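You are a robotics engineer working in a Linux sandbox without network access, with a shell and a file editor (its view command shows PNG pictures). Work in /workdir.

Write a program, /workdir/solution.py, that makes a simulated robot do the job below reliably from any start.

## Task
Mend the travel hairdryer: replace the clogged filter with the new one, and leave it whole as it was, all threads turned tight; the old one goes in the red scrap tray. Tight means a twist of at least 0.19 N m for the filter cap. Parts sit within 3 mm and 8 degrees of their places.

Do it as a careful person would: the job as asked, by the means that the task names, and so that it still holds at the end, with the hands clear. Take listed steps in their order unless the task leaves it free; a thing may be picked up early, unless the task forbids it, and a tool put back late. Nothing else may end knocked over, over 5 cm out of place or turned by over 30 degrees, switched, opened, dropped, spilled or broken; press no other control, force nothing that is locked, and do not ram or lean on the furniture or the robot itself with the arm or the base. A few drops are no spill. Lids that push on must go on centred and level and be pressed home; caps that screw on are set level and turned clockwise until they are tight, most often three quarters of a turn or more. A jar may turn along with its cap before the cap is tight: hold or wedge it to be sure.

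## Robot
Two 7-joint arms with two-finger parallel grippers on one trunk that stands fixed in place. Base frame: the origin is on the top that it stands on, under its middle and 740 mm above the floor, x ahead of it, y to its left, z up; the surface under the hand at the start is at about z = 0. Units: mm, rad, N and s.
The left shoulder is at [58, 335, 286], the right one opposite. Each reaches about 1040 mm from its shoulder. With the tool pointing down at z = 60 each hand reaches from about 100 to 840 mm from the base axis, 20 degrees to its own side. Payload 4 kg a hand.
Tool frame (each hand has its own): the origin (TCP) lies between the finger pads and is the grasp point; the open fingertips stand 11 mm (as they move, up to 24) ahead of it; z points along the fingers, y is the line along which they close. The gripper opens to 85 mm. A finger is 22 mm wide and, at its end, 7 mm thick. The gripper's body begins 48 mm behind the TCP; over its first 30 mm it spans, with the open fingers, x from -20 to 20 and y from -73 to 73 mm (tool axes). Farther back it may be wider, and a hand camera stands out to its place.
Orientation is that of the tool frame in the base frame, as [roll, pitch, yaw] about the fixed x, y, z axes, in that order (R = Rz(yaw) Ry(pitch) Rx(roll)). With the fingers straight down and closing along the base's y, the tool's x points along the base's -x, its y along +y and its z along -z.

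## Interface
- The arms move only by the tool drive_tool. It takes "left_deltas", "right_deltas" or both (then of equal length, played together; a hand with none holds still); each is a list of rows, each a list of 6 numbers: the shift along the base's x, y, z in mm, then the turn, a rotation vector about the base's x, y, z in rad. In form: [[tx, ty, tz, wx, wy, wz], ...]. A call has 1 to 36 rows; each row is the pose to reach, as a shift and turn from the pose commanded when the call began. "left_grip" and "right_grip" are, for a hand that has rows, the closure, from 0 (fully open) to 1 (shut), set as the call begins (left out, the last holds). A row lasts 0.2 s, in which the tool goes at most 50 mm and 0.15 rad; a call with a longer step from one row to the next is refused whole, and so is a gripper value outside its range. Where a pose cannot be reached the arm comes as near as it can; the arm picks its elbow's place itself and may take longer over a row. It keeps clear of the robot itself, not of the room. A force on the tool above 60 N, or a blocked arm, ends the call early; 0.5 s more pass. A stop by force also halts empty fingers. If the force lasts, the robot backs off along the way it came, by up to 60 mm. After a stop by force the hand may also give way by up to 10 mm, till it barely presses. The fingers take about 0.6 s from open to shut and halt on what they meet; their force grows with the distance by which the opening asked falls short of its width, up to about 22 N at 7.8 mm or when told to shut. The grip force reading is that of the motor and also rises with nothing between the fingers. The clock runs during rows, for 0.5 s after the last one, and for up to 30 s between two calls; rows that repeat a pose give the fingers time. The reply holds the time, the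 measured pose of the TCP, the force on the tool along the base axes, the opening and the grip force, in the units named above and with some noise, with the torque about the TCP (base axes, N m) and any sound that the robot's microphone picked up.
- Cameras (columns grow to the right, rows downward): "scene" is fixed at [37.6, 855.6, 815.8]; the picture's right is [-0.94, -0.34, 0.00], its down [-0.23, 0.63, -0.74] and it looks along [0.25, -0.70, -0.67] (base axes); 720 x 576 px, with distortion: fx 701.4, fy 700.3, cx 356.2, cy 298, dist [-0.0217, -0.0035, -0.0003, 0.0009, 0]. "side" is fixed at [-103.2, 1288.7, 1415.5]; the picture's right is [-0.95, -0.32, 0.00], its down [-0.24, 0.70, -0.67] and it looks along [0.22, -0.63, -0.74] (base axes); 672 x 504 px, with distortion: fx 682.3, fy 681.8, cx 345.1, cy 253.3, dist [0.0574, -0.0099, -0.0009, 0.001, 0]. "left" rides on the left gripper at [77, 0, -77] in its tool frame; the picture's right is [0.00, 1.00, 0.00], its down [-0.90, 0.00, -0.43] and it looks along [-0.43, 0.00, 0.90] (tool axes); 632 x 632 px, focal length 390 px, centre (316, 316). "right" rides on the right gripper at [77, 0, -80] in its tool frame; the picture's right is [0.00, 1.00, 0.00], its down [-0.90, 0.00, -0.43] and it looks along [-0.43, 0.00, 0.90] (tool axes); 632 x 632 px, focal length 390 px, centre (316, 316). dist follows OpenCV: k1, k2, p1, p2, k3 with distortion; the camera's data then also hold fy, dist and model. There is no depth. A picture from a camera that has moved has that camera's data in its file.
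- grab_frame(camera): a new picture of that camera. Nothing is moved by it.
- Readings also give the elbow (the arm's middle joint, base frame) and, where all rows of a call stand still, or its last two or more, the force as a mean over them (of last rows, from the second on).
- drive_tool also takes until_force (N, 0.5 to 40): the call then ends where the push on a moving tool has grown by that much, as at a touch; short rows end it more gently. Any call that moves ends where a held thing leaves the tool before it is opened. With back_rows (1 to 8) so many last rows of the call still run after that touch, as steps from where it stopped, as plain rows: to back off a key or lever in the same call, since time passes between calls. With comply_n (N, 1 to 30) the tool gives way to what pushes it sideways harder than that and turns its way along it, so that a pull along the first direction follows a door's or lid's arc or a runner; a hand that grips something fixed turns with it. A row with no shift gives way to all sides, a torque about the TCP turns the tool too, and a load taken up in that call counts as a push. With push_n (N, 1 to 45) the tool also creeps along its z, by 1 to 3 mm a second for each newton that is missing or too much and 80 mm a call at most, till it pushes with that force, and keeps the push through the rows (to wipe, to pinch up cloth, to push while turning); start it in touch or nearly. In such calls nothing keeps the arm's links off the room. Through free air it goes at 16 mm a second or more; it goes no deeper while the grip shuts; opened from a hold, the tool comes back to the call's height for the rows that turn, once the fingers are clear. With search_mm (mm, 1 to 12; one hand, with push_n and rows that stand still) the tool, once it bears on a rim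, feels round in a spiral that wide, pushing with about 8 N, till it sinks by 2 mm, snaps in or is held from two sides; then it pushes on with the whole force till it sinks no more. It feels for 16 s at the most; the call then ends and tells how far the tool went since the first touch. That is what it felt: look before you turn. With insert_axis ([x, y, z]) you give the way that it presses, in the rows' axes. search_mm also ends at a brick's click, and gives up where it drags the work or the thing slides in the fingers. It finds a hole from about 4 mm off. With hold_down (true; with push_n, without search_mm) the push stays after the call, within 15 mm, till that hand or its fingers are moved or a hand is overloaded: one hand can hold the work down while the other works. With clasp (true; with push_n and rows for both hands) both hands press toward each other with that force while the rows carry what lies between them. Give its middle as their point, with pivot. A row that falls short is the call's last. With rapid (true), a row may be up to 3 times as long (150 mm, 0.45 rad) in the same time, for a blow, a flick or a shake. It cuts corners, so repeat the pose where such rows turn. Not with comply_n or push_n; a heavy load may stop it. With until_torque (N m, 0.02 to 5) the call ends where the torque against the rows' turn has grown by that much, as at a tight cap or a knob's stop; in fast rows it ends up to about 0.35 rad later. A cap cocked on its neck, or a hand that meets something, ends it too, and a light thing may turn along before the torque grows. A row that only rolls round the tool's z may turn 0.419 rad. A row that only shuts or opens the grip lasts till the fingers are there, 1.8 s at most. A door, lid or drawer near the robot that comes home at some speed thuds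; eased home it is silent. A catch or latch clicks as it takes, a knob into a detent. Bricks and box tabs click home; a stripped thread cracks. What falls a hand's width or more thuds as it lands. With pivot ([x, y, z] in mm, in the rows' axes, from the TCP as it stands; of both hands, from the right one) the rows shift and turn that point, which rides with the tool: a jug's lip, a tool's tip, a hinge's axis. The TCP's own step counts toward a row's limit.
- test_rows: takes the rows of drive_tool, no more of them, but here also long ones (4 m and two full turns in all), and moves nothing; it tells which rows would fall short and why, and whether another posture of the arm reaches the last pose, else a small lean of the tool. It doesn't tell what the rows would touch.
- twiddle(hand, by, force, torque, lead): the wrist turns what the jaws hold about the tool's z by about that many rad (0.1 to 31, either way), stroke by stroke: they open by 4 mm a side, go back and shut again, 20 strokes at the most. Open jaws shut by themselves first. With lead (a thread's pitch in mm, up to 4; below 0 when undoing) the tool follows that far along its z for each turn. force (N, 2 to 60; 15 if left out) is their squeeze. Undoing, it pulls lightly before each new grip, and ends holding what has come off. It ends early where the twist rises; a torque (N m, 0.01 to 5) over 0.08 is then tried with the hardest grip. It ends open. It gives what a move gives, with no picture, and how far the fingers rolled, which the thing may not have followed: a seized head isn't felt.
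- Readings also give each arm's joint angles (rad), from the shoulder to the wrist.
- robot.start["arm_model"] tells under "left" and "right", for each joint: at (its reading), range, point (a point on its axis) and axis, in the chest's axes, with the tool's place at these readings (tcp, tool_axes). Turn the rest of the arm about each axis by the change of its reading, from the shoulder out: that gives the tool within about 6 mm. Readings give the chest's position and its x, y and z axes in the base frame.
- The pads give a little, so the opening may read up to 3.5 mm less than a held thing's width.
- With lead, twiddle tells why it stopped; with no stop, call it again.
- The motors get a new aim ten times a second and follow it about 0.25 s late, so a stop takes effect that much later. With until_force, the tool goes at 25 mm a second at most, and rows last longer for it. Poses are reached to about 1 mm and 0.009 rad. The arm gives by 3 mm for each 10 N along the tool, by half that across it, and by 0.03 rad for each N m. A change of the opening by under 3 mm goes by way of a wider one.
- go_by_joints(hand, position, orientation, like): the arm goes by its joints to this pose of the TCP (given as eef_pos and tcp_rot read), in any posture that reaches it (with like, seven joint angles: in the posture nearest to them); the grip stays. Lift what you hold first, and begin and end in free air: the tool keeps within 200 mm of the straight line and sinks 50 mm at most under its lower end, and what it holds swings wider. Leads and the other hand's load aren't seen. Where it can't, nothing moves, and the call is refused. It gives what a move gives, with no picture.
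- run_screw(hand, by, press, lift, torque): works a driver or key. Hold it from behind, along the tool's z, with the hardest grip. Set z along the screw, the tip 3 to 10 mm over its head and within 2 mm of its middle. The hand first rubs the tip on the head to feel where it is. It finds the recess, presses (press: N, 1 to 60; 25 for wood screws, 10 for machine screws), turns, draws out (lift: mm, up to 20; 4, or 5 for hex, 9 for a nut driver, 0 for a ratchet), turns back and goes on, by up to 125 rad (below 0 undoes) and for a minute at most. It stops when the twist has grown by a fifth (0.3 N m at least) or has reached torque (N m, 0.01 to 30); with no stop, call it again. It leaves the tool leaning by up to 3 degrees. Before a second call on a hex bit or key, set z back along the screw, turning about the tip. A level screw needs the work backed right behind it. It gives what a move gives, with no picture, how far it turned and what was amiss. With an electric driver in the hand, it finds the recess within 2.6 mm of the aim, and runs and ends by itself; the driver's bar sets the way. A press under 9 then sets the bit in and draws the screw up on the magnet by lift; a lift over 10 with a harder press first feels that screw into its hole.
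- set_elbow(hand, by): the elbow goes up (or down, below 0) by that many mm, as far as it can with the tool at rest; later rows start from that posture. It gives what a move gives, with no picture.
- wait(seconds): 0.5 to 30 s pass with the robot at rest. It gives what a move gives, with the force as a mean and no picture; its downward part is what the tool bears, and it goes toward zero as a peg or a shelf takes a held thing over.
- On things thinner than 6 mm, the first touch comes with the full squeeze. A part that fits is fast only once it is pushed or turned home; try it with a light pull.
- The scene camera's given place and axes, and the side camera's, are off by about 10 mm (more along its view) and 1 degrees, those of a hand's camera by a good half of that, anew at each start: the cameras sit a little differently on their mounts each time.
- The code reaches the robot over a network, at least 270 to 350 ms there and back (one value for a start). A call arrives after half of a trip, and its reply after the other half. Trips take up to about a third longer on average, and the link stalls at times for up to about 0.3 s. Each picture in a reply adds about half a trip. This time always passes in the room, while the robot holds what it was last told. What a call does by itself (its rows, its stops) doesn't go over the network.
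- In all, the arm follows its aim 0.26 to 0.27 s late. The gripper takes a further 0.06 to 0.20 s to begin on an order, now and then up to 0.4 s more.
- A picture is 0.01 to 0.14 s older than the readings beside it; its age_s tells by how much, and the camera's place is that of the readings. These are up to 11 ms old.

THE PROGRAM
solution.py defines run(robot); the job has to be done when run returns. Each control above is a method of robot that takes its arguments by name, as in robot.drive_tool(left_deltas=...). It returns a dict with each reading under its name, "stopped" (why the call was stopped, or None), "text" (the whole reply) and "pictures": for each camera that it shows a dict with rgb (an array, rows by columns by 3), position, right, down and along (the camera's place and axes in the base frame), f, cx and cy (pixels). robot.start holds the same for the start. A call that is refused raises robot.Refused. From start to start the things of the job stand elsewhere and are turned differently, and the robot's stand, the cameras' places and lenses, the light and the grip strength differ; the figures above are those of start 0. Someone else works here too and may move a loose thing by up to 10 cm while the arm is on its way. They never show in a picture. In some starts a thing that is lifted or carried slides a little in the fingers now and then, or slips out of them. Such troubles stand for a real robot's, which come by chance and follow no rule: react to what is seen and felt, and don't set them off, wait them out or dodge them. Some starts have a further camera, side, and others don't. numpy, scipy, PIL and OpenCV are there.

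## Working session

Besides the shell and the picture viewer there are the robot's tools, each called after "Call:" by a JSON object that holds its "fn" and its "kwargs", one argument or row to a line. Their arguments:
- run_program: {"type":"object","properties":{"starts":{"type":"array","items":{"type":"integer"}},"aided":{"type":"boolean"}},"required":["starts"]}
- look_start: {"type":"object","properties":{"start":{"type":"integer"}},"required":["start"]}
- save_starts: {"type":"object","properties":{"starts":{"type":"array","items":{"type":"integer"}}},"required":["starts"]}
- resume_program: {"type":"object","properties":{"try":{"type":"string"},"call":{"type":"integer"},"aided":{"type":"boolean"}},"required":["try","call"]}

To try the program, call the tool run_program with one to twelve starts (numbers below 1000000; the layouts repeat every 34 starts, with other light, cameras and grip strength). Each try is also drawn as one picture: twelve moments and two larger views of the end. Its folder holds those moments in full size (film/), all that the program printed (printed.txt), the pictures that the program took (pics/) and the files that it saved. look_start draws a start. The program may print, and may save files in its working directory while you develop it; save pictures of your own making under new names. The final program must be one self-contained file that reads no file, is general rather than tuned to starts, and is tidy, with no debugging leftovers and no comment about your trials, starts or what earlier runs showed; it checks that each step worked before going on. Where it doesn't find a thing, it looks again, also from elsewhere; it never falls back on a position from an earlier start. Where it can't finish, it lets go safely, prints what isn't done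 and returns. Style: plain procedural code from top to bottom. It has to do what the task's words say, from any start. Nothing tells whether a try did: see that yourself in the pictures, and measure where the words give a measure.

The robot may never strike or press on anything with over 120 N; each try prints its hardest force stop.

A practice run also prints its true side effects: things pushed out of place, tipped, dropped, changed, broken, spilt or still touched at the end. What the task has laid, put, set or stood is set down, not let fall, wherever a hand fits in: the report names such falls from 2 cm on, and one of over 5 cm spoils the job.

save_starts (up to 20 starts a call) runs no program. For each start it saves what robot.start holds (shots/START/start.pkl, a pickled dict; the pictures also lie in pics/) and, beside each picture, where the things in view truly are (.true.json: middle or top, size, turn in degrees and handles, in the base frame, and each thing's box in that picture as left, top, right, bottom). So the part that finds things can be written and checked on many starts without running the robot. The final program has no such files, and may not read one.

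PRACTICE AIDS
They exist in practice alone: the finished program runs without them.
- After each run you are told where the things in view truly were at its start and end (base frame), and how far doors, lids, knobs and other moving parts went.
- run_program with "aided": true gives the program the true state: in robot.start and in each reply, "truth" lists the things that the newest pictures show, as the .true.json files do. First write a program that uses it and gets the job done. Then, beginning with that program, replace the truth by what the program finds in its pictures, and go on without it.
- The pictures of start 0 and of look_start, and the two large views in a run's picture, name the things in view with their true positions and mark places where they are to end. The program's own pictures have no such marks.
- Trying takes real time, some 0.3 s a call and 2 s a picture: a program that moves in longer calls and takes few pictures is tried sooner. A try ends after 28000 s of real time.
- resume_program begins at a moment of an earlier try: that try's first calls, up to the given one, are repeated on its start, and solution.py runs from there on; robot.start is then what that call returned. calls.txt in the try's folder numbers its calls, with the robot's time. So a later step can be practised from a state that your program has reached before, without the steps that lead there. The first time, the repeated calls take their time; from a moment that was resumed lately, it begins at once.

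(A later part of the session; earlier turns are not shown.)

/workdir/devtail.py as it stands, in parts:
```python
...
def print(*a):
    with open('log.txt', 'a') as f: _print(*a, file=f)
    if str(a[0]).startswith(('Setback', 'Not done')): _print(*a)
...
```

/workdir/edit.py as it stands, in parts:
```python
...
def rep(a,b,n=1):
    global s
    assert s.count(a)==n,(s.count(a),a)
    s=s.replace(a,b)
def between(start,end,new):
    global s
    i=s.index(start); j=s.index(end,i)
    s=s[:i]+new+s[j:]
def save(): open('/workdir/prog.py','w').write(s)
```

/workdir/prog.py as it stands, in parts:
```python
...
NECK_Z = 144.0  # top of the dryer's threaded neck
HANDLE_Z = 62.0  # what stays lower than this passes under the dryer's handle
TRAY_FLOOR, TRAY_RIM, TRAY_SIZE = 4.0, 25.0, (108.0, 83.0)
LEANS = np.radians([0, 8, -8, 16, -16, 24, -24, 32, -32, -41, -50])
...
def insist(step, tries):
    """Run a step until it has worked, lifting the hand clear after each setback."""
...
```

```bash
cd /workdir && sed -n 330,740p prog.py
```

```text
    in_view = sum(flatten(shot, middle, half, res).max(2) > 0 for shot in shots) >= 2
    covered = in_view & (bare_table(shots, middle, half, res) < 3)
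    covered &= bare_table(job.survey, at_height(middle, 0.0), half, res) > 4
    sigma = part.radius / res / 2
    blobs = cv2.GaussianBlur(np.float32(covered), (0, 0), sigma)
    blobs -= cv2.GaussianBlur(blobs, (0, 0), 2 * sigma)
    for _ in range(8):
        row, col = np.unravel_index(blobs.argmax(), blobs.shape)
        cv2.circle(blobs, (int(col), int(row)), int(3 * sigma), 0, -1)
        yield middle + [col * res - half, row * res - half, 0]


def find_lying(shots, part):
    """Middle and axis of the part if the pictures show it lying on its side, else None."""
    fields = [blur(edge_field(np.float32(shot.rgb)), 1.3) for shot in shots]
    grid = np.mgrid[-8:9, -8:9, 0:1].reshape(3, -1).T
    best, evidence = None, 0.95
    for middle in new_things(shots, part):
        views, yaw = sorted(zip(shots, fields), key=lambda view: off_centre(view[0], middle))[:3], 0.0
        for step, turn in ((3.0, np.pi / 13), (0.7, 0.03)):
            middles, yaws = middle + step * grid, yaw + turn * np.arange(-6, 7)
            scores = np.mean([[outline_scores(*view, part, middles, y) for y in yaws] for view in views], axis=0)
            row, col = np.unravel_index(scores.argmax(), scores.shape)
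            yaw, middle = yaws[row], middles[col]
        if scores.max() > evidence and not accounted_for(middle):
            best, evidence = (middle, unit(yaw)), scores.max()
    return best


def calibrate():
    """Fit the camera mounts so that the sightings in each group agree; return the groups' places."""
    guesses = np.array([group[0].level for group in job.sightings])

    def errors(v):
        mounts = dict(zip(HANDS, v[:12].reshape(2, 6) * MOUNT_SPREAD))
        places = v[12:].reshape(-1, 3)
        out = [v[:12], (places[:, 2] - guesses[:, 2]) / 0.3]
        for place, group in zip(places, job.sightings):
            for seen in group:
                eye, axes = camera(seen.shot, mounts[seen.shot.hand])
                due = axes.T @ (place - eye)
                distance, by_size = np.linalg.norm(due), np.linalg.norm(seen.in_camera)
                out.append((due - seen.in_camera * distance / by_size) / (0.2 + 0.001 * distance))
                out.append([(distance - by_size) / (0.3 + (distance / 170) ** 4)])
        return np.concatenate(out)

    fit = least_squares(errors, np.r_[np.zeros(12), guesses.ravel()], loss="soft_l1", f_scale=2.0)
    job.mount = dict(zip(HANDS, fit.x[:12].reshape(2, 6) * MOUNT_SPREAD))
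    return fit.x[12:].reshape(-1, 3)


# ---------------------------------------------------------------- room for the hand

def hand_points(opening):
    """Points on the outside of fingers, gripper, wrist and camera, in the tool frame."""
    h = opening / 2
    fingers = [(x, y, z) for x in (-11, 0, 11) for y, z in ((h, 21), (h + 8, 21), (h + 10, 0), (h + 16, -15))]
    body = [(x, y, z) for x in (-20, 20) for y, z in ((h + 24, -30), (63 + h / 4, -48), (63 + h / 4, -78))]
    wrist = [(r * np.cos(a), r * np.sin(a), z) for a in np.arange(7) * np.pi / 6
             for r, z in ((30, -48), (40, -75), (42, -105), (45, -140), (46, -190), (46, -240), (46, -300))]
    lens = [(x, 20, z) for x in (55, 80, 105) for z in (-65, -100)]
    bracket = [(x, y, z) for x in (45, 90) for y in (0, 45) for z in (-145, -175)]
    half = np.array(fingers + body + wrist + lens + bracket, float)
    return np.vstack([half, half * [1, -1, 1]])


def obstacles(skip=None):
    """What stands on the table, each as an upright wall: its two ends, half thickness and height."""
    axis, along = job.axis, unit(job.handle)
    walls = [(axis, axis + length * along, thickness, height) for length, thickness, height
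             in ((145, 24, 125), (85, 24, 140), (0, 33, 170), (85, 48, 10))]
    walls += [(s, s, 62, 340) for s in job.shoulder.values()] + [(0 * UP, 0 * UP, 70, 1000)]
    walls += [(p, p, 20, 30) for p in job.blocked]
    if job.tray:
        a, b = TRAY_SIZE[0] / 2 * unit(job.tray.yaw), TRAY_SIZE[1] / 2 * unit(job.tray.yaw + np.pi / 2)
        corners = job.tray.middle + np.array([a + b, a - b, -a - b, b - a])
        walls += [(corners[i], corners[i - 1], 2, TRAY_RIM) for i in range(4)]
    for part in (CAP, NEW, OLD):
        if part is not skip and part.name in job.place:
            top = job.place[part.name]
            walls.append((top, top, part.radius, top[2]))
    return walls


def clearance(points, walls):
    """Distance of each point from the nearest wall, below zero inside it."""
    nearest = np.full(len(points), 1000.0)
    for a, b, thickness, height in walls:
        span, offset = (b - a)[:2], points[:, :2] - a[:2]
        share = np.clip(offset @ span / max(span @ span, 1e-9), 0, 1)
        beside = np.linalg.norm(offset - share[:, None] * span, axis=1) - thickness
        above = points[:, 2] - height
        outside = np.hypot(np.maximum(beside, 0), np.maximum(above, 0))
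        nearest = np.minimum(nearest, outside + np.minimum(np.maximum(beside, above), 0))
    return nearest


def room_at(body, walls):
    """Least distance of these points of the hand from the walls and the slope ahead."""
    return np.minimum(clearance(body, walls), job.front + body @ [-1, 0, 0.45]).min()


def fits_under_handle(part, p, axes):
    """Whether the hand has room at p, given that it need not come straight down on it."""
    body = p + hand_points(2 * part.radius + 18) @ axes.T
    handle, *others = obstacles(skip=part)
    return min(room_at(body, others), room_at(body[body[:, 2] > HANDLE_Z], [handle])) > 4


def in_range(hand, p, axes):
    """Whether the arm spans to this pose and the carrying height above it, not from the far side."""
    wrists = [q - WRIST * axes[:, 2] for q in (p, at_height(p, CARRY_Z))]
    return axes[0, 2] > -0.45 and all(255 < np.linalg.norm(w - job.shoulder[hand]) < 715 for w in wrists)


def postures(part, position_for, hands, leans, suits=lambda axes: True):
    """Hands and tool axes with room to work on the part, best first; position_for gives the TCP."""
    points, walls, found = hand_points(2 * part.radius + 18), obstacles(skip=part), []
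    for hand in hands:
        outward = bearing(job.shoulder[hand], position_for(frame(0)))
        for lean in leans:
            for roll in np.radians(np.arange(-135, 136, 15)):
                axes = frame(outward + roll, lean)
                p = position_for(axes)
                room = room_at(p + points @ axes.T, walls)
                if room > 4 and suits(axes) and in_range(hand, p, axes):
                    regrasp = 30 * (hand != job.worker) + 20 * (abs(lean) > 0.01) + 20 * abs(lean)
                    camera_out = apart(p + 100 * axes[:, 0], job.axis) / 30
                    found.append((regrasp + 2 * max(0, 20 - room) + 3 * abs(roll) + camera_out, hand, axes))
    return [(hand, axes) for _, hand, axes in sorted(found, key=lambda option: option[0])]


def free_spots(part):
    """Places on bare table, among the things that stand on it, best first."""
    points, bare = bare_map(400, 10)
    spots, walls = points.reshape(-1, 3), obstacles()
    ends = np.array([end[:2] for wall in walls for end in wall[:2]])
    room = np.minimum(bare.ravel(), clearance(spots, walls))
    usable = (room > part.radius + 12) & np.all((spots[:, :2] > ends.min(0)) & (spots[:, :2] < ends.max(0) + 10), axis=1)
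    if job.tray:
        usable &= np.linalg.norm(spots - job.tray.middle, axis=1) > 70
    from_dryer = np.linalg.norm((spots - job.axis)[:, :2], axis=1)
    from_arms = np.min([np.linalg.norm((spots - s)[:, :2], axis=1) for s in job.shoulder.values()], axis=0)
    cost = 0.1 * from_dryer - 0.25 * np.minimum(from_arms, 240) - np.minimum(room, 75)
    return spots[usable][np.argsort(cost[usable])]


# ---------------------------------------------------------------- moving

def measured(hand):
    axes = Rotation.from_euler("xyz", job.reply[hand + "_tcp_rot"]).as_matrix()
    return np.array(job.reply[hand + "_eef_pos"], float), axes


def holds(hand, part):
    return abs(job.reply[hand + "_gripper_width"] - 2 * part.radius) < 5


def rows_to(hand, poses):
    """The poses as rows from the hand's present aim; turns of over half a circle stay continuous."""
    p0, axes0 = job.aim[hand]
    rows, last = [], np.zeros(3)
    for p, axes in poses:
        turn = Rotation.from_matrix(axes @ axes0.T).as_rotvec()
        if np.linalg.norm(turn - last) > np.pi:
            turn *= 1 - 2 * np.pi / np.linalg.norm(turn)
        rows.append(np.r_[p - p0, turn].tolist())
        last = turn
    return {hand + "_deltas": rows}


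def drive(hand, poses, opening=None, **options):
    """Play the poses and tell whether the hand arrived; losing what it holds is a setback."""
    if opening is not None:
        options[hand + "_grip"] = float(np.clip(1 - opening / 85, 0, 1))
    for first in range(0, len(poses), 36):
        batch = poses[first:first + 36]
        job.reply = job.robot.drive_tool(**rows_to(hand, batch), **options)
        (p, axes), (goal, goal_axes) = measured(hand), batch[-1]
        arrived = (not job.reply["stopped"] and np.linalg.norm(p - goal) < 10
                   and Rotation.from_matrix(axes @ goal_axes.T).magnitude() < 0.03)
        job.aim[hand] = batch[-1] if arrived else (p, axes)
        if job.held and not holds(job.held.hand, job.held.part):
            name, job.held = job.held.part.name, None
            raise Setback(f"the {name} has left the fingers")
        if not arrived:
            return False
    return True


def line(start, p, step=40.0):
    """Poses in a straight line from the start pose to p."""
    n = max(1, int(np.ceil(np.linalg.norm(p - start[0]) / step)))
    return [(start[0] + (p - start[0]) * (i + 1) / n, start[1]) for i in range(n)]


def move(hand, p, step=40.0, opening=None):
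    if not drive(hand, line(job.aim[hand], p, step), opening):
        raise Setback(f"the {hand} hand did not get to {np.round(p)}")


def rise(hand, z, opening=None):
    """Go straight up to z, as far as the arm can."""
    p = job.aim[hand][0]
    drive(hand, line(job.aim[hand], at_height(p, max(z, p[2])), 30.0), opening)


def set_opening(hand, opening):
    drive(hand, [job.aim[hand]] * 4, opening)


def route(hand, p, axes):
    """Poses up to the carrying height and on to p, in an arc about the nearest arm base."""
    p0, axes0 = job.aim[hand]
    start = at_height(p0, max(p0[2], min(p[2], CARRY_Z)))
    poses = line(job.aim[hand], start) if start[2] > p0[2] + 2 else []
    own = job.shoulder[hand]
    pivot = min(job.shoulder.values(), key=lambda s: min(apart(s, p0), apart(s, p)))
    (yaw0, lean0), (yaw, lean) = yaw_and_lean(axes0), yaw_and_lean(axes)
    wrist = job.sense[hand] * job.reply[hand + "_joint angles"][6]
    roll0 = wrist + wrap(yaw0 - bearing(own, p0) - wrist)
    a = np.array([bearing(pivot, p0), apart(pivot, p0), start[2], roll0, lean0])
    b = np.array([bearing(pivot, p), apart(pivot, p), p[2], wrap(yaw - bearing(own, p)), lean])
    last = (start, axes0)
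    for share in np.linspace(0, 1, 201)[1:]:
        angle, radius, z, roll, tip = a + (b - a) * share
        q = at_height(pivot + radius * unit(angle), z)
        pose = (q, frame(bearing(own, q) + roll, tip))
        turn = Rotation.from_matrix(pose[1] @ last[1].T).magnitude()
        if share == 1 or turn > 0.11 or np.linalg.norm(q - last[0]) > 36:
            poses.append(pose)
            last = pose
    return poses


def can_reach(hand, poses):
    sparse = poses[::-int(np.ceil(len(poses) / 36))][::-1]
    return "fall short" not in job.robot.test_rows(**rows_to(hand, sparse))["text"]


def perch(hand, azimuth, radius=260.0, z=SURVEY_Z):
    """A pose high over the table, at an azimuth counted toward the arm's own side."""
    shoulder = job.shoulder[hand]
    yaw = np.radians(azimuth) * np.sign(shoulder[1])
    return at_height(shoulder + radius * unit(yaw), z), frame(yaw)


def unwind(hand):
    """Bring the arm back into its plain elbow-up posture, high over the table."""
    rise(hand, LOOK_Z)
    shoulder = job.shoulder[hand]
    yaw = float(bearing(shoulder, job.aim[hand][0]))
    p, axes = perch(hand, np.degrees(yaw) * np.sign(shoulder[1]), 320.0)
    plain = [float(job.sense[hand]) * yaw, 0.0, 0.0, 1.55, 0.0, 1.6, 0.0]
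    for _ in range(2):
        try:
            job.reply = job.robot.go_by_joints(hand=hand, position=p.tolist(),
                                               orientation=[np.pi, 0.0, yaw], like=plain)
            job.aim[hand] = measured(hand)
            return
        except job.robot.Refused:
            drive(hand, route(hand, p, axes))


def raise_elbow(hand):
    """Bring the elbow back up if it has swung out to the side."""
    p, axes = job.aim[hand]
    across = unit(bearing(job.shoulder[hand], p - WRIST * axes[:, 2]) + np.pi / 2)
    if abs((job.reply[hand + "_elbow"] - job.shoulder[hand]) @ across) > 100:
        job.reply = job.robot.set_elbow(hand=hand, by=200)


def travel(hand, p, axes, opening=None):
    if not drive(hand, route(hand, p, axes), opening):
        unwind(hand)
        if not drive(hand, route(hand, p, axes), opening):
            raise Setback(f"the {hand} hand did not get to {np.round(p)}")
    raise_elbow(hand)


def use(hand):
    """Get the other hand out of this one's way."""
    other = HANDS[hand == "left"]
    beside_work = job.axis is not None and job.axis[1] * job.shoulder[other][1] > 0
    p, axes = perch(other, 90 if beside_work and other in job.roomy else 0)
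    if np.linalg.norm(job.aim[other][0] - p) > 20:
        travel(other, p, axes)
    job.active = hand


def hover(part, position_for, hands, leans, opening=None, suits=lambda axes: True):
    """Bring a hand over its work in a posture that can go straight down; return it, or None."""
    options = postures(part, position_for, hands, leans, suits)[:16]
    for unwound in (False, True):
        if options and unwound:
            unwind(options[0][0])
        for hand, axes in options:
            use(hand)
            p = position_for(axes)
            above = at_height(p, CARRY_Z)
            if (can_reach(hand, route(hand, above, axes) + line((above, axes), p))
                    and drive(hand, route(hand, above, axes), opening)):
                raise_elbow(hand)
                return hand
    return None


def home_in(hand, p):
    """Come down on p in short steps, steering out the arm's own error on the way."""
    for height in (7.0, 4.5, 2.5, 1.2, 0.5, 0.0):
        error = p - measured(hand)[0]
        if height < 3 and np.linalg.norm(error[:2]) < 0.35:
            break
        move(hand, at_height(job.aim[hand][0] + 0.8 * error, p[2] + height))


def touch(hand, z, step=2.0):
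    """Sink gently toward z and tell whether something was met on the way."""
    drive(hand, line(job.aim[hand], at_height(job.aim[hand][0], z), step), until_force=4)
    return bool(job.reply["stopped"])


def twiddle(hand, **options):
    """Turn the cap until the robot tells a reason to stop, and return that reason."""
    for _ in range(4):
        job.reply = job.robot.twiddle(hand=hand, force=25, **options)
        job.aim[hand] = measured(hand)
        if job.reply["stopped"]:
            break
    return str(job.reply["stopped"])


# ---------------------------------------------------------------- looking for things

def look_around(hand=None):
    """Yield ever more pictures: from over the hand's place, then from perches of both arms."""
    shots = []
    if hand:
        use(hand)
        rise(hand, LOOK_Z, None if job.held else 85)
        p = job.aim[hand][0]
        for turn in (-0.7, 0.7):
            shots.append(look(hand))
            drive(hand, route(hand, at_height(p, AIM_Z), frame(bearing(job.shoulder[hand], p) + turn)))
        shots.append(look(hand))
        yield shots
    for radius, z in ((260.0, SURVEY_Z), (200.0, 340.0), (400.0, SURVEY_Z)):
        for side in sorted(HANDS, key=lambda side: side not in job.roomy):
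            use(side)
            for azimuth in (-45, 0, 45, 90) if side in job.roomy else (-45, 0):
                arrived = drive(side, route(side, *perch(side, azimuth, radius, z)))
                shots.append(look(side))
                if not arrived:
                    unwind(side)
            yield shots


def on_dryer(top):
    return top[2] > NECK_Z


def seen_on_dryer(part):
    """Look at the dryer; return the sighting of the part unless what belongs under it shows better."""
    use(job.worker)
    travel(job.worker, at_height(job.axis, CARRY_Z), frame(job.yaw), 85)
    shot, under = look(job.worker), NEW if part is CAP else WELL
    seen = measure(shot, part, at_height(job.axis, part.seat + part.height + 5), reach=16, rise=10)
    beneath = measure(shot, under, at_height(job.axis, under.seat + under.height), reach=5, rise=1)
    return seen if shows(seen, part) and seen.score > 0.85 * beneath.score else None


def search(part):
    """Find a part that is not where it was; return its highest point and its upward axis."""
    for batch, shots in enumerate(look_around(job.active)):
        for face in (part, UNDERSIDE.get(part.name)):
            group = face and find_round(shots, face, face.height)
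            if group:
                return at_height(np.mean([seen.level for seen in group], axis=0), part.height), UP
        lying = find_lying(shots, part)
        if lying:
            middle, axis = lying
            return middle + part.radius * UP, axis if axis @ job.up[part.name] >= 0 else -axis
        seen = batch == 0 and seen_on_dryer(part)
        if seen:
            return seen.top, UP
    job.vacant = []
    raise Setback(f"the {part.name} is not to be seen")


def locate(part):
    if part.name not in job.place:
        job.place[part.name], job.up[part.name] = search(part)
    return job.place[part.name]


def search_tray():
    for shots in look_around(job.active):
        tray = find_tray(shots, tolerance=25)
        if tray:
            return tray
    raise Setback("the tray is not to be seen")


def calibrate_on(hand, part, top, yaw):
    """Calibrate a hand's camera by looking at a part from several sides; return the part's top."""
    close = []
    for turn, z in ((0.0, 280.0), (-1.3, 215.0), (1.3, 215.0), (0.3, 192.0)):
        drive(hand, route(hand, at_height(top, z), frame(yaw + turn)), 85)
        seen = measure(look(hand), part, top, reach=25, rise=14)
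        if shows(seen, part):
            close.append(seen)
```

```bash
cd /workdir && sed -n 740,1130p prog.py; cat devtail.py; cat droptail.py; cat tumbletail.py; cat st.py
```

```text
            close.append(seen)
        elif not close:
            break
    if len(close) < 3:
        raise Setback(f"the {part.name} does not show from close by")
    job.sightings.append(close)
    job.calibrated.add(hand)
    return calibrate()[-1]


def confirm(hand, part, close):
    """Look at a part where it was last known to stand and return the middle of its top face."""
    guess, shot = job.place.pop(part.name), look(hand)
    seen = measure(shot, part, guess, reach=12 if close else 20, rise=6 if close else 12)
    face = UNDERSIDE.get(part.name)
    if close and face and not on_dryer(guess):
        under = measure(shot, face, at_height(guess, face.height), reach=18, rise=6)
        if shows(under, face) and under.score > face.lead * seen.score and under.top[2] < face.height + 12:
            job.place[part.name], job.up[part.name] = at_height(under.level, part.height), -UP
            raise Setback(f"the {part.name} stands on its head")
    if not shows(seen, part):
        job.vacant.append(guess)
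        raise Setback(f"the {part.name} is not where it was")
    top = job.place[part.name] = seen.top if on_dryer(guess) else seen.level
    if apart(top, guess) > 10:
        raise Setback(f"the {part.name} has moved")
    return top


# ---------------------------------------------------------------- handling parts

def take(hand, part, top, up, grasp):
    """Go down around the part, shut the fingers and lift it; a cap on the dryer is unscrewed."""
    axes, place = job.aim[hand][1], job.place[part.name]
    home_in(hand, at_height(grasp, place[2] + 25))
    touch(hand, grasp[2], step=4.0)
    if measured(hand)[0][2] > grasp[2] + 4:
        del job.place[part.name]
        raise Setback(f"the fingers did not get down around the {part.name}")
    if part is CAP and on_dryer(place):
        if "come off" not in twiddle(hand, by=-16, lead=-3):
            raise Setback("the cap has not come off")
    else:
        set_opening(hand, 0)
    del job.place[part.name]
    if not holds(hand, part):
        job.vacant.append(place)
        raise Setback(f"the fingers missed the {part.name}")
    job.held = SimpleNamespace(part=part, hand=hand, top=axes.T @ (top - grasp), up=axes.T @ up)
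    job.vacant = []
    move(hand, job.aim[hand][0] + 25 * UP, step=5.0)
    rise(hand, CARRY_Z)


def laying_lean(up):
    """For a part held with this upward axis, the lean that sets it down as upright as can be."""
    upright = np.arctan2(-up[0], -up[2])
    for quarters, leeway in ((0, 0.6), (1, 0.25), (2, np.pi)):
        lean = upright - np.sign(upright) * quarters * np.pi / 2
        if abs(np.clip(lean, *STEEPEST) - lean) < leeway:
            return np.clip(lean, *STEEPEST)


def turn_over(part):
    """Give a tumbled part a quarter turn toward upright, or at least bring it into the open."""
    up, opening = job.up[part.name], 2 * part.radius + 22
    middle = job.place[part.name] - (part.height / 2 if up[2] else part.radius) * UP

    def position_for(axes):
        p, fingertips = middle - 8 * axes[:, 2], 11 * abs(axes[2, 0]) - 22.5 * axes[2, 2]
        return at_height(p, max(p[2], fingertips + TRAY_FLOOR + 2))

    def across(axes):
        return abs(axes[:, 1] @ up) < 0.14

    def gains(axes):
        return across(axes) and (frame(0, laying_lean(axes.T @ up)) @ axes.T @ up)[2] > up[2] + 0.6

    hand = hover(part, position_for, HANDS, [*LEANS, STEEPEST[0]], opening, gains)
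    if not hand:
        hand = hover(part, position_for, HANDS, LEANS, opening, across)
        job.blocked.append(middle)
    if not hand:
        raise Setback(f"no hand gets at the {part.name}")
    grasp = position_for(job.aim[hand][1])
    move(hand, grasp + 60 * UP)
    take(hand, part, middle + part.height / 2 * up, up, grasp)
    set_aside()
    if job.reply[hand + "_joint angles"][5] < 0:
        unwind(hand)


def pick_up(part):
    """Take the part from above, unless it is in a hand already, and return that hand."""
    if job.held:
        return job.held.hand
    top, opening = locate(part), 2 * part.radius + 18
    if job.up[part.name][2] < 1:
        turn_over(part)
        raise Setback(f"the {part.name} had tumbled")

    def position_for(axes):
        return top - part.pinch * UP - axes @ PINCH

    if on_dryer(top):
        hand = job.worker
        use(hand)
        travel(hand, at_height(top, CARRY_Z), frame(job.yaw), opening)
    else:
        hand = hover(part, position_for, HANDS, LEANS, opening)
        if not hand:
            raise Setback(f"no hand gets at the {part.name}")
        if hand not in job.calibrated:
            outward = bearing(job.shoulder[hand], top)
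            job.place[part.name] = calibrate_on(hand, part, job.place.pop(part.name), outward)
            return pick_up(part)
    axes = job.aim[hand][1]
    top = confirm(hand, part, close=False)
    move(hand, position_for(axes) + 40 * UP)
    top = confirm(hand, part, close=True)
    take(hand, part, top, UP, position_for(axes))
    return hand


def resting_on(spot):
    """For given tool axes, where the TCP is when the held part touches down on the spot."""
    held, part = job.held, job.held.part

    def position_for(axes):
        up = axes @ held.up
        underside = spot + (part.radius * np.hypot(up[0], up[1]) + part.height * max(0, -up[2])) * UP
        return underside + part.height * up - axes @ held.top

    return position_for


def release(spot):
    """Let go of the part on the spot; one that does not stand upright has to be looked for again."""
    hand, part = job.held.hand, job.held.part
    job.up[part.name], job.held = job.aim[hand][1] @ job.held.up, None
    if job.up[part.name][2] > 0.8:
        job.place[part.name], job.up[part.name] = spot + part.height * UP, UP
    set_opening(hand, 2 * part.radius + 14)
    move(hand, job.aim[hand][0] + 40 * UP, step=15.0)
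    rise(hand, CARRY_Z)


def set_down(spot):
    """Lower the held part on the spot and let go only once it bears on it."""
    hand, part = job.held.hand, job.held.part
    p = resting_on(spot)(job.aim[hand][1])
    move(hand, p + 36 * UP)
    if not touch(hand, p[2] - 12) or measured(hand)[0][2] > p[2] + part.pinch + 8:
        if spot[2] < TRAY_FLOOR:
            job.blocked.append(spot)
        raise Setback(f"the {part.name} did not come to rest where it should")
    release(spot)


def set_aside():
    """Stand the held part on a free spot from which the working hand can take it straight."""
    hand, part = job.held.hand, job.held.part
    lean, tried = laying_lean(job.held.up), []
    for spot in free_spots(part):
        pinch = spot + (part.height - part.pinch) * UP
        if (any(apart(spot, other) < 40 for other in tried)
                or not postures(part, lambda axes: pinch - axes @ PINCH, [job.worker], [0.0])
                or not postures(part, resting_on(spot), [hand], [lean])):
            continue
        if hover(part, resting_on(spot), [hand], [lean]):
            return set_down(spot)
        tried.append(spot)
        if len(tried) == 4:
            break
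    raise Setback(f"there is no free spot for the {part.name}")


def top_in_hand(shot):
    """Where the held part's top face is from the TCP; one that sits askew is put down again."""
    hand, part = job.held.hand, job.held.part
    p, axes = measured(hand)
    due = p + axes @ job.held.top
    seen = measure(shot, part, due - 5 * UP, reach=12, rise=10)
    if not shows(seen, part) or seen.tilt > 0.06 or apart(seen.top, due) > 6:
        set_aside()
        raise Setback(f"the {part.name} has shifted in the fingers")
    return seen.top - p


def bring_over_neck(part, target):
    """Hold the part level just over the dryer, whose axis is taken from the target seen in it."""
    hand = pick_up(part)
    if hand != job.worker or job.held.up[2] > -0.998:
        set_aside()
        raise Setback(f"the {part.name} has to be taken again from straight above")
    travel(hand, at_height(job.axis - 15 * unit(job.yaw), AIM_Z), frame(job.yaw))
    shot = look(hand)
    offset = top_in_hand(shot)
    seen = measure(shot, target, at_height(job.axis, target.seat + target.height), reach=12, rise=2)
    if not shows(seen, target):
        set_aside()
        raise Setback(f"the {target.name} does not show in the dryer")
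    job.axis = seen.level
    move(hand, at_height(job.axis, 166 + part.height) - offset)
    return top_in_hand(look(hand))


def lower_on_neck(part, offset, nudge=0.0):
    """Lower the held part on the dryer's axis until it touches; return the height of its underside."""
    hand = job.worker
    home_in(hand, at_height(job.axis + nudge, NECK_Z + 2 + part.height) - offset)
    if not touch(hand, part.seat - 6 + part.height - offset[2], step=1.5):
        raise Setback(f"the {part.name} met nothing in the dryer")
    return measured(hand)[0][2] + offset[2] - part.height


def check_seated(part):
    """Make sure that the part sits level at its full depth in the dryer."""
    seen = seen_on_dryer(part)
    if not seen:
        del job.place[part.name]
        raise Setback(f"the {part.name} is not on the dryer")
    job.place[part.name] = seen.top
    if abs(seen.top[2] - part.seat - part.height) > 2.2 or seen.tilt > 0.07:
        raise Setback(f"the {part.name} does not sit right")


# ---------------------------------------------------------------- the steps

def find_things():
    """Find dryer, new filter and tray, choose the working hand and calibrate the cameras."""
    job.place, job.up = {}, {part.name: UP for part in (CAP, NEW, OLD)}
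    job.vacant, job.first_places = [], []
    job.mount = {hand: np.zeros(6) for hand in HANDS}
    for shots in look_around():
        cap, new = find_round(shots, CAP, CAP.seat + CAP.height), find_round(shots, NEW, NEW.height)
        if cap and new and find_tray(shots, tolerance=30):
            break
    else:
        raise Setback("the dryer, the new filter or the tray is not to be seen")
    job.survey, job.sightings, job.calibrated = shots, [cap, new], set()
    job.axis = calibrate()[0]
    job.handle = handle_yaw([seen.shot for seen in cap])
    hands = [hand for hand in HANDS if in_range(hand, job.axis, frame(0))]
    if not hands:
        raise Setback("the dryer is out of reach")
    job.worker = max(hands, key=lambda hand: apart(job.shoulder[hand], job.axis))
    outward, over = bearing(job.shoulder[job.worker], job.axis), at_height(job.axis, CARRY_Z)

    def crowding(yaw):
        points = np.vstack([over + hand_points(85) @ frame(yaw + turn).T for turn in (-1.3, 0, 1.3)])
        return np.maximum(0, 25 - clearance(points, obstacles())).sum() + abs(yaw - outward)

    job.yaw = min(outward + np.linspace(-0.9, 0.9, 7), key=crowding)
    use(job.worker)
    job.axis = job.place[CAP.name] = calibrate_on(job.worker, CAP, job.axis, job.yaw)
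    if apart(job.axis, cap[0].level) < 20:
        cap += job.sightings.pop()
    job.place[NEW.name] = calibrate()[1]
    job.tray = find_tray(shots, tolerance=35)
    job.front, job.first_places = front_edge(), [job.axis, job.place[NEW.name]]


def take_cap_off():
    hand = pick_up(CAP)
    p, axes = job.aim[hand]
    drive(hand, route(hand, p, frame(bearing(job.shoulder[hand], p), yaw_and_lean(axes)[1])))
    set_aside()
    job.place[OLD.name] = at_height(job.axis, OLD.seat + OLD.height)


def in_tray(p):
    offset, yaw = p - job.tray.middle, job.tray.yaw
    return abs(offset @ unit(yaw)) < 45 and abs(offset @ unit(yaw + np.pi / 2)) < 35


def scrap_old_filter():
    tray = job.tray = job.tray or search_tray()
    if not job.held and in_tray(locate(OLD)):
        return
    hand = pick_up(OLD)
    if not hover(OLD, resting_on(tray.middle), [hand], LEANS):
        raise Setback("the hand does not get into the tray")
    move(hand, resting_on(tray.middle)(job.aim[hand][1]) + 110 * UP)
    # The held filter may hide the tray, so its place counts as unknown until it is seen afterwards.
    job.tray, in_view = None, find_tray([look(hand)], tolerance=15)
    if in_view and apart(in_view.middle, tray.middle) > 10:
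        raise Setback("the tray has moved")
    set_down(tray.middle)
    shot = look(hand)
    job.place.pop(OLD.name, None)
    seen = measure(shot, OLD, tray.middle + OLD.height * UP, reach=35, rise=4)
    if shows(seen, OLD):
        job.place[OLD.name], job.up[OLD.name] = seen.level, UP
    job.tray = find_tray([shot], tolerance=15) or search_tray()
    if not in_tray(locate(OLD)):
        raise Setback("the clogged filter is not in the tray")


def fit_new_filter():
    offset = bring_over_neck(NEW, WELL)
    ring = [unit(angle) for angle in np.radians([0, 180, 60, 240, 120, 300])]
    for nudge in [0.0, 0.0] + [r * way for r in (1.3, 2.5) for way in ring]:
        if lower_on_neck(NEW, offset, nudge) < NEW.seat + 2.5:
            release(at_height(job.axis, NEW.seat))
            return check_seated(NEW)
        move(job.worker, job.aim[job.worker][0] + 10 * UP)
        offset = top_in_hand(look(job.worker))
    raise Setback("the new filter does not go in")


def screw_cap_on():
    offset = bring_over_neck(CAP, NEW)
    if offset[2] < CAP.pinch - PINCH[2] - 7:
        set_aside()
        raise Setback("the cap has slid down in the fingers")
    if lower_on_neck(CAP, offset) > NECK_Z + 3:
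        raise Setback("the cap does not get down on the neck")
    job.held, job.place[CAP.name] = None, at_height(job.axis, CAP.seat + CAP.height)
    reason = twiddle(job.worker, by=18, lead=3, torque=TIGHT)
    set_opening(job.worker, 85)
    rise(job.worker, CARRY_Z)
    check_seated(CAP)
    if "torque asked for" not in reason:
        raise Setback("the cap has not become tight")


def insist(step, tries):
    """Run a step until it has worked, lifting the hand clear after each setback."""
    for attempt in range(tries):
        try:
            if attempt:
                if not job.held:
                    set_opening(job.active, job.reply[job.active + "_gripper_width"] + 12)
                rise(job.active, CARRY_Z)
            step()
            return True
        except (Setback, job.robot.Refused) as why:
            print("Setback:", why)
    return False


def clear_away():
    if job.held:
        set_aside()
    for hand in HANDS:
        rise(hand, LOOK_Z, 85)


def run(robot):
    start = robot.start
    chest, chest_axes = np.array(start["chest position"]), np.array(start["chest axes"]).T
    job.robot, job.reply, job.shoulder, job.sense = robot, start, {}, {}
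    for hand in HANDS:
        points = np.array(start["arm_model"][hand]["point"]) @ chest_axes.T + chest
        job.shoulder[hand] = at_height(points[0], points[1][2])
        job.sense[hand] = np.sign(start["arm_model"][hand]["axis"][0][2])
    job.aim = {hand: measured(hand) for hand in HANDS}
    # A wall may stand beside an arm, so only a hand that starts out there swings out to its side.
    job.roomy = [hand for hand in HANDS if job.aim[hand][0][1] / job.shoulder[hand][1] > 1]
    job.active, job.axis, job.tray, job.held, job.blocked = HANDS[0], None, None, None, []

    steps = [("find the dryer, the new filter and the tray", find_things, 2),
             ("take the cap off", take_cap_off, 12),
             ("put the clogged filter in the tray", scrap_old_filter, 12),
             ("fit the new filter", fit_new_filter, 14),
             ("screw the cap on tight", screw_cap_on, 14)]
    while steps and insist(*steps[0][1:]):
        print("Done:", steps.pop(0)[0])
    insist(clear_away, 3)
    for what, _, _ in steps:
        print("Not done:", what)


# ---- development logging (not part of the final program)
_run, _measure, _calibrate = run, measure, calibrate
np.set_printoptions(precision=1, suppress=True, linewidth=200)
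import sys as _sys
_print = print
def print(*a):
    with open('log.txt', 'a') as f: _print(*a, file=f)
    if str(a[0]).startswith(('Setback', 'Not done')): _print(*a)
def _who():
    f = _sys._getframe(2); names = []
    while f and len(names) < 3:
        if f.f_code.co_name not in ('drive', 'move', '<genexpr>', '<listcomp>'): names.append(f.f_code.co_name)
        f = f.f_back
    return '<'.join(names)
class _Logged:
    def __init__(s, r): s.r, s.start, s.Refused, s.n = r, r.start, r.Refused, 0
    def __getattr__(s, name):
        def call(**kw):
            s.n += 1
            r = getattr(s.r, name)(**kw)
            h = kw.get('hand') or kw.get('camera') or ('left' if 'left_deltas' in kw else 'right')
            if name == 'grab_frame':
                print(f"#{s.n} look {h} {_who()}")
                if r.get('truth'): print('    TRUTH', [(t['name'], t['centre'], t['yaw'], t['tilt']) for t in r['truth'] if 'filter' in t['name']])
            elif name == 'test_rows':
                if 'fall short' in r['text']: print(f"#{s.n} test", r['text'][r['text'].find('('):][:110])
            else:
                extra = [l[:170] for l in r['text'].split('\n') if not l.startswith(('left_', 'right_', 'chest', 't:', 'truth', 'stopped')) and 'allow a turn' not in l]
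                print(f"#{s.n} {r['t']:.0f}s {name[:5]} {_who()} {h[0]} p{r[h+'_eef_pos']} r{np.round(r[h+'_tcp_rot'][1:],2).tolist()} w{r[h+'_gripper_width']} q{np.round(r[h+'_joint angles'],1).tolist()}", (r['stopped'] or '')[:90], extra or '')
            return r
        return call
def measure(shot, part, guess, reach, rise):
    s = _measure(shot, part, guess, reach, rise)
    if rise and rise != 15: print(f"    {part.name}: level{s.level} top{s.top} score {s.score:.2f} tilt {np.degrees(s.tilt):.1f} tone {s.tone:.2f} contrast {s.contrast:.2f}")
    return s
def calibrate():
    p = _calibrate(); print("    calib", p.tolist() and np.round(p,1).tolist(), {h: np.r_[m[:3], np.degrees(m[3:])] for h, m in job.mount.items()}); return p
def run(robot):
    _run(_Logged(robot)); print('yaw', getattr(job, 'yaw', None), 'handle', getattr(job, 'handle', None), 'tray', job.tray)
_find_lying, _find_round = find_lying, find_round
def find_lying(shots, part):
    r = _find_lying(shots, part); print('    lying', r); return r
def find_round(shots, part, z):
    r = _find_round(shots, part, z); print('    round', part.name, z, [(s.level, round(s.score, 2)) for s in r]); return r


# ---- practice harness: let one part go in mid-carry
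_drive = drive
_drop = SimpleNamespace(done=False, rng=None)
def drive(hand, poses, opening=None, **options):
    if _drop.rng is None:
        seed = int(abs(job.robot.start['left_eef_pos'][0] * 10 + job.robot.start['right_eef_pos'][1] * 1000))
        _drop.rng = np.random.default_rng(seed)
        _drop.part = [NEW, OLD, CAP][_drop.rng.integers(3)]
    if (job.held and job.held.part is _drop.part and not _drop.done and not options
            and apart(poses[-1][0], job.aim[hand][0]) > 60):
        _drop.done = True
        k = int(_drop.rng.integers(0, len(poses) - 1))
        if k: _drive(hand, poses[:k])
        _print('DROP', _drop.part.name, np.round(job.aim[hand][0])); print('DROP', _drop.part.name)
        return _drive(hand, poses[k:k + 3], 2 * _drop.part.radius + 8)
    return _drive(hand, poses, opening, **options)


# ---- practice harness: lay the new filter and the cap on their sides before their steps
_fit, _screw, _tumbled = fit_new_filter, screw_cap_on, set()
def _tumble(part):
    if part.name not in _tumbled:
        _tumbled.add(part.name)
        print('DROP', part.name)
        locate(part)
        job.up[part.name] = -UP
        turn_over(part)
def fit_new_filter():
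    _tumble(NEW); _fit()
def screw_cap_on():
    _tumble(CAP); _screw()
import sys,re,glob,numpy as np
def vec(s): return np.array([float(x) for x in s.replace(',',' ').split()])
for d in sys.argv[1:]:
    L=open(d+'/log.txt').read().split('\n')
    ins=sum('touch<lower_on_neck<fit' in l for l in L)
    tw=[re.search(r'rolled: ([-\d.]+)',l).group(1)[:5]+('T' if 'torque asked' in l else '') for l in L if 'twidd' in l and 'rolled' in l]
    slides=[];p=None;moves=[];lost=None;who='';ev=[]
    for i,l in enumerate(L):
        m=re.search(r' p\[([^\]]*)\]',l)
        if m: p=vec(m.group(1))
        if ' look ' in l: who=l
        if 'not where it was' in l: lost=p
        m=re.match(r'    round ([a-z ]+) ([\d.]+) \[\(array\(\[([^\]]*)\]',l)
        if m:
            sc=[float(x) for x in re.findall(r'\), (?:np.float64\()?([\d.]+)\)',l)]
            if float(m.group(2))>100: ev.append(round(sum(sc)-0.4*len(sc),2))
            if lost is not None: q=vec(m.group(3)); moves.append(f'{m.group(1)} {lost[:2].round()}->{q[:2].round()} {np.hypot(*(q-lost)[:2]):.0f}'); lost=None
        m=re.match(r'    ([a-z ]+): level\[([^\]]*)\] top\[([^\]]*)\] score ([\d.-]+) tilt ([\d.]+)',l)
        if m and 'look' in L[i-1] and ('bring_over_neck<' in who or 'look<fit_new' in who) and 'confirm' not in who and 'search' not in who and 'calibrate' not in who:
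            slides.append(round(vec(m.group(3))[2]-p[2]-(5 if m.group(1)=='cap' else -7.5),1))
    fin=[l for l in L if l.startswith('    cap')][-1]
    m=re.search(r'top\[([^\]]*)\].*tilt ([\d.]+)',fin)
    snd=[re.search(r"[^'\[]*(sound|heard)[^'\]]*",l).group(0) for l in L if re.search('sound|heard',l)]
    print(d[5:],'ev',ev,'ins',ins,'tw',*tw,'slide',[float(s) for s in slides if abs(s)>2.5],'fin',vec(m.group(1))[2],m.group(2),'tests',sum(' test ' in l for l in L),'oor',sum('out of reach' in l and 'set_e' not in l for l in L),'unw',sum('go_by' in l for l in L),snd or '',*moves)
```

```bash
cd /workdir && cat e26.py e28.py; cat edit.py; ls runs | tail -15; ls my | tail -20
```

```text
import glob,sys,numpy as np,cv2,pickle,json
from multiprocessing import Pool
import prog as P, runlib as R
from prog import *
def setup(d):
    s=int(d.split('start')[1]); T={}
    for f in glob.glob(f'shots/{s%34}/pics/*.true.json'):
        for t in json.load(open(f))['things']: T[t['name']]=t
    L=R.looks(d); sv=[l for l in L if 'look_around<find_things' in l.who][:4]
    job.mount=L[min(12,len(L)-1)].mount
    job.survey=[R.load_shot(l.png) for l in sv]; job.axis=at_height(T['filter cap']['centre'],166.5)
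    job.handle=0.; job.blocked=[]; job.vacant=[]; job.shoulder={'left':np.array([60,330,286.]),'right':np.array([60,-330,286.])}
    job.place={NEW.name:at_height(T['new filter']['centre'],22)}; job.tray=find_tray(job.survey,35)
    job.worker='left' if job.axis[1]>400 else 'right'; job.front=front_edge(); job.first_places=[job.axis,job.place[NEW.name]]
    return T,L
def one(d):
    setup(d); p0=job.place.pop(NEW.name)
    job.place[CAP.name]=free_spots(CAP)[0]+31.5*UP
    mid=at_height(p0,0); f=flatten(job.survey[1 if job.worker=='right' else 2],mid,210,1.0); f=np.uint8(np.clip(f[...,::-1]*110/job.survey[1].tone,0,255)).copy()
    n=bad=0
    for dx in range(-100,101,14):
        for dy in range(-100,101,14):
            top=p0+[dx,dy,0]
            if np.hypot(dx,dy)>104 or top[0]+19>job.front: continue
            w=obstacles(); low=[x for i,x in enumerate(w) if i!=1]
            if clearance(np.array([at_height(top,5)]),low)[0]<19: continue
            o=postures(NEW,lambda axes: top-7.5*UP-axes@PINCH,HANDS,LEANS)
            n+=1; bad+=not o
            c=(0,0,255) if not o else (0,255,0) if o[0][0]==job.worker and abs(o[0][1][2,0])<0.01 else (0,255,255) if o[0][0]==job.worker else (255,128,0)
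            cv2.circle(f,(210+dx,210+dy),4,c,-1)
    cv2.circle(f,(int(210+job.place[CAP.name][0]-mid[0]),int(210+job.place[CAP.name][1]-mid[1])),28,(255,0,255),1)
    f=f[::-1].copy(); cv2.putText(f,'%s %d/%d'%(d[9:],bad,n),(4,20),0,0.6,(0,255,255),2); return f
if __name__=='__main__':
    ds=sorted({r['d'] for r in pickle.load(open('my/e18.pkl','rb'))},key=lambda d:int(d.split('start')[1]))
    ds=[d for d in ds if int(d.split('start')[1]) in (1,9,25,19,7,6,20,15)]
    t=Pool(2).map(one,ds)
    cv2.imwrite('my/t.png',np.vstack([np.hstack(t[i:i+4]) for i in (0,4)]))
import glob,sys,numpy as np,cv2,pickle,json
from multiprocessing import Pool
import prog as P, runlib as R
from prog import *
from e26 import setup
cv2.setNumThreads(1)
def reachable(part,top):
    for lean in LEANS:
        if postures(part,lambda axes: top-part.pinch*UP-axes@PINCH,HANDS,[lean]): return True
    pf=lambda axes: top-part.pinch*UP-axes@PINCH
    return bool(postures(part,lambda axes: pf(axes)-70*at_height(axes[:,2],0),HANDS,np.radians([-41,-50,-58]),lambda axes: fits_under_handle(part,pf(axes),axes)))
def one(d):
    T,L=setup(d); rng=np.random.default_rng(1); p0=job.place[NEW.name]
    cap=next(s for s in free_spots(CAP) if postures(CAP,lambda axes: s+11.5*UP-axes@PINCH,[job.worker],[0.0]))+31.5*UP
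    edge=job.axis[1]+112; out=[]
    for part,home in ((NEW,p0),(CAP,cap)):
        job.place={CAP.name:cap} if part is NEW else {}
        n=0; bad=[]
        w=obstacles(); low=[x for i,x in enumerate(w) if i not in (0,1,3,4,5,6)]+[(s,s,47,340) for s in job.shoulder.values()]+[(0*UP,0*UP,55,340)]
        for k in range(400):
            top=home+rng.uniform(50,100)*unit(rng.uniform(0,6.283))
            o=top-job.axis
            if top[0]+part.radius>job.front+5 or top[1]>edge-part.radius or in_tray(top): continue
            if clearance(np.array([at_height(top,5)]),low)[0]<part.radius+2: continue
            if np.hypot(max(0,abs(o[0]-42)-73),max(0,abs(o[1])-40))<part.radius+2: continue
            n+=1
            if not reachable(part,top): bad.append(o[:2].round())
            if n==50: break
        out.append((n,bad))
    return d,job.worker,cap,out
if __name__=='__main__':
    ds=sorted({r['d'] for r in pickle.load(open('my/e18.pkl','rb'))}|{'runs/023_start102','runs/023_start105','runs/023_start119'},key=lambda d:int(d.split('start')[1])%34)
    ds=list({int(d.split('start')[1])%34:d for d in ds}.values())
    res=Pool(2).map(one,ds); pickle.dump(res,open('my/e28.pkl','wb'))
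    for d,w,cap,o in res: print(d[9:],w[0],cap[:2].round(),'filter %d/%d'%(len(o[0][1]),o[0][0]),'cap %d/%d'%(len(o[1][1]),o[1][0]),end=' | ')
    print(); print([np.mean([len(o[k][1])/o[k][0] for *_,o in res]) for k in (0,1)])
    im=np.full((2,560,560,3),255,np.uint8)
    for d,w,cap,o in res:
        k=int(w=='left'); cv2.rectangle(im[k],(220-31,180-40),(220+115,180+40),(0,0,0),1); cv2.line(im[k],(220,180),(220+161,180),(0,128,0),3)
        for j,c in ((0,(0,0,255)),(1,(255,0,0))):
            for b in o[j][1]: cv2.circle(im[k],(int(220+b[0]),int(180-b[1])),2,c,-1)
    cv2.imwrite('my/t.png',np.hstack(im))
s=open('/workdir/prog.py').read()
def rep(a,b,n=1):
    global s
    assert s.count(a)==n,(s.count(a),a)
    s=s.replace(a,b)
def between(start,end,new):
    global s
    i=s.index(start); j=s.index(end,i)
    s=s[:i]+new+s[j:]
def save(): open('/workdir/prog.py','w').write(s)
022_start26
022_start6
022_start7
023_start102
023_start105
023_start107
023_start110
023_start111
023_start117
023_start119
023_start121
023_start124
023_start128
023_start132
023_start7
a2.png
a3.png
a4.png
a5.png
allscenes.png
drop_first.png
drop_zoom.png
e12.pkl
e18.pkl
e20.pkl
e22.pkl
e28.pkl
e9.pkl
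fixes.pkl
m1.png
m2.png
s7.png
t.png
t5.png
under.png
```

View /workdir/start0/pics/000_scene.png

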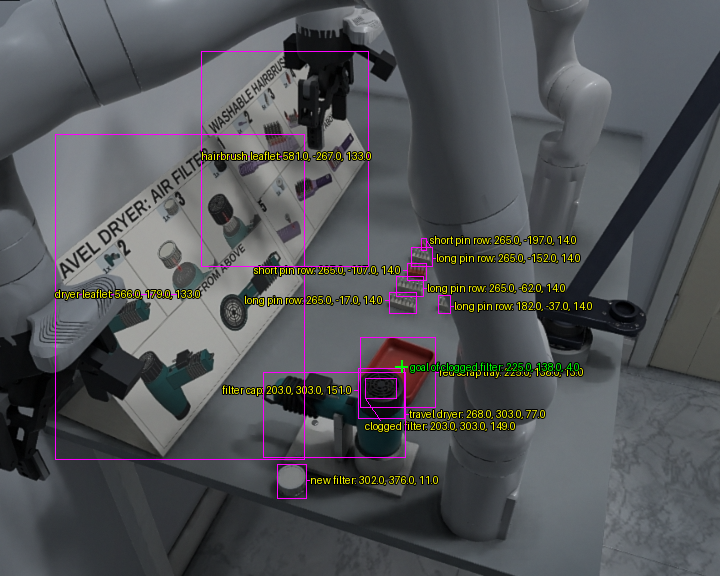

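```bash
cd /workdir && python3 - <<'E'
from edit import *
rep("HANDLE_Z = 62.0  # what stays lower than this passes under the dryer's handle\n","")
between("def fits_under_handle","def in_range","")
rep('''    usable = (room > part.radius + 12) & np.all((spots[:, :2] > ends.min(0)) & (spots[:, :2] < ends.max(0) + 10), axis=1)
''','''    among = np.all((spots[:, :2] > ends.min(0)) & (spots[:, :2] < ends.max(0) + 10), axis=1)
    usable = among & (room > part.radius + 12)
''')
rep('''    insist(clear_away, 3)
    for what, _, _ in steps:
        print("Not done:", what)
''','''    for what, _, _ in steps:
        print("Not done:", what)
    if not insist(clear_away, 3):
        print("Not done: get the hands free and clear")
''')
save()
E
awk 'length>110{print FILENAME": "FNR": "length}' prog.py; python3 -m pyflakes prog.py 2>&1 | head; cat prog.py devtail.py > solution.py; python3 -c "import solution"
```

```text
prog.py: 197: 112
prog.py: 350: 113
python3.13: No module named pyflakes
```

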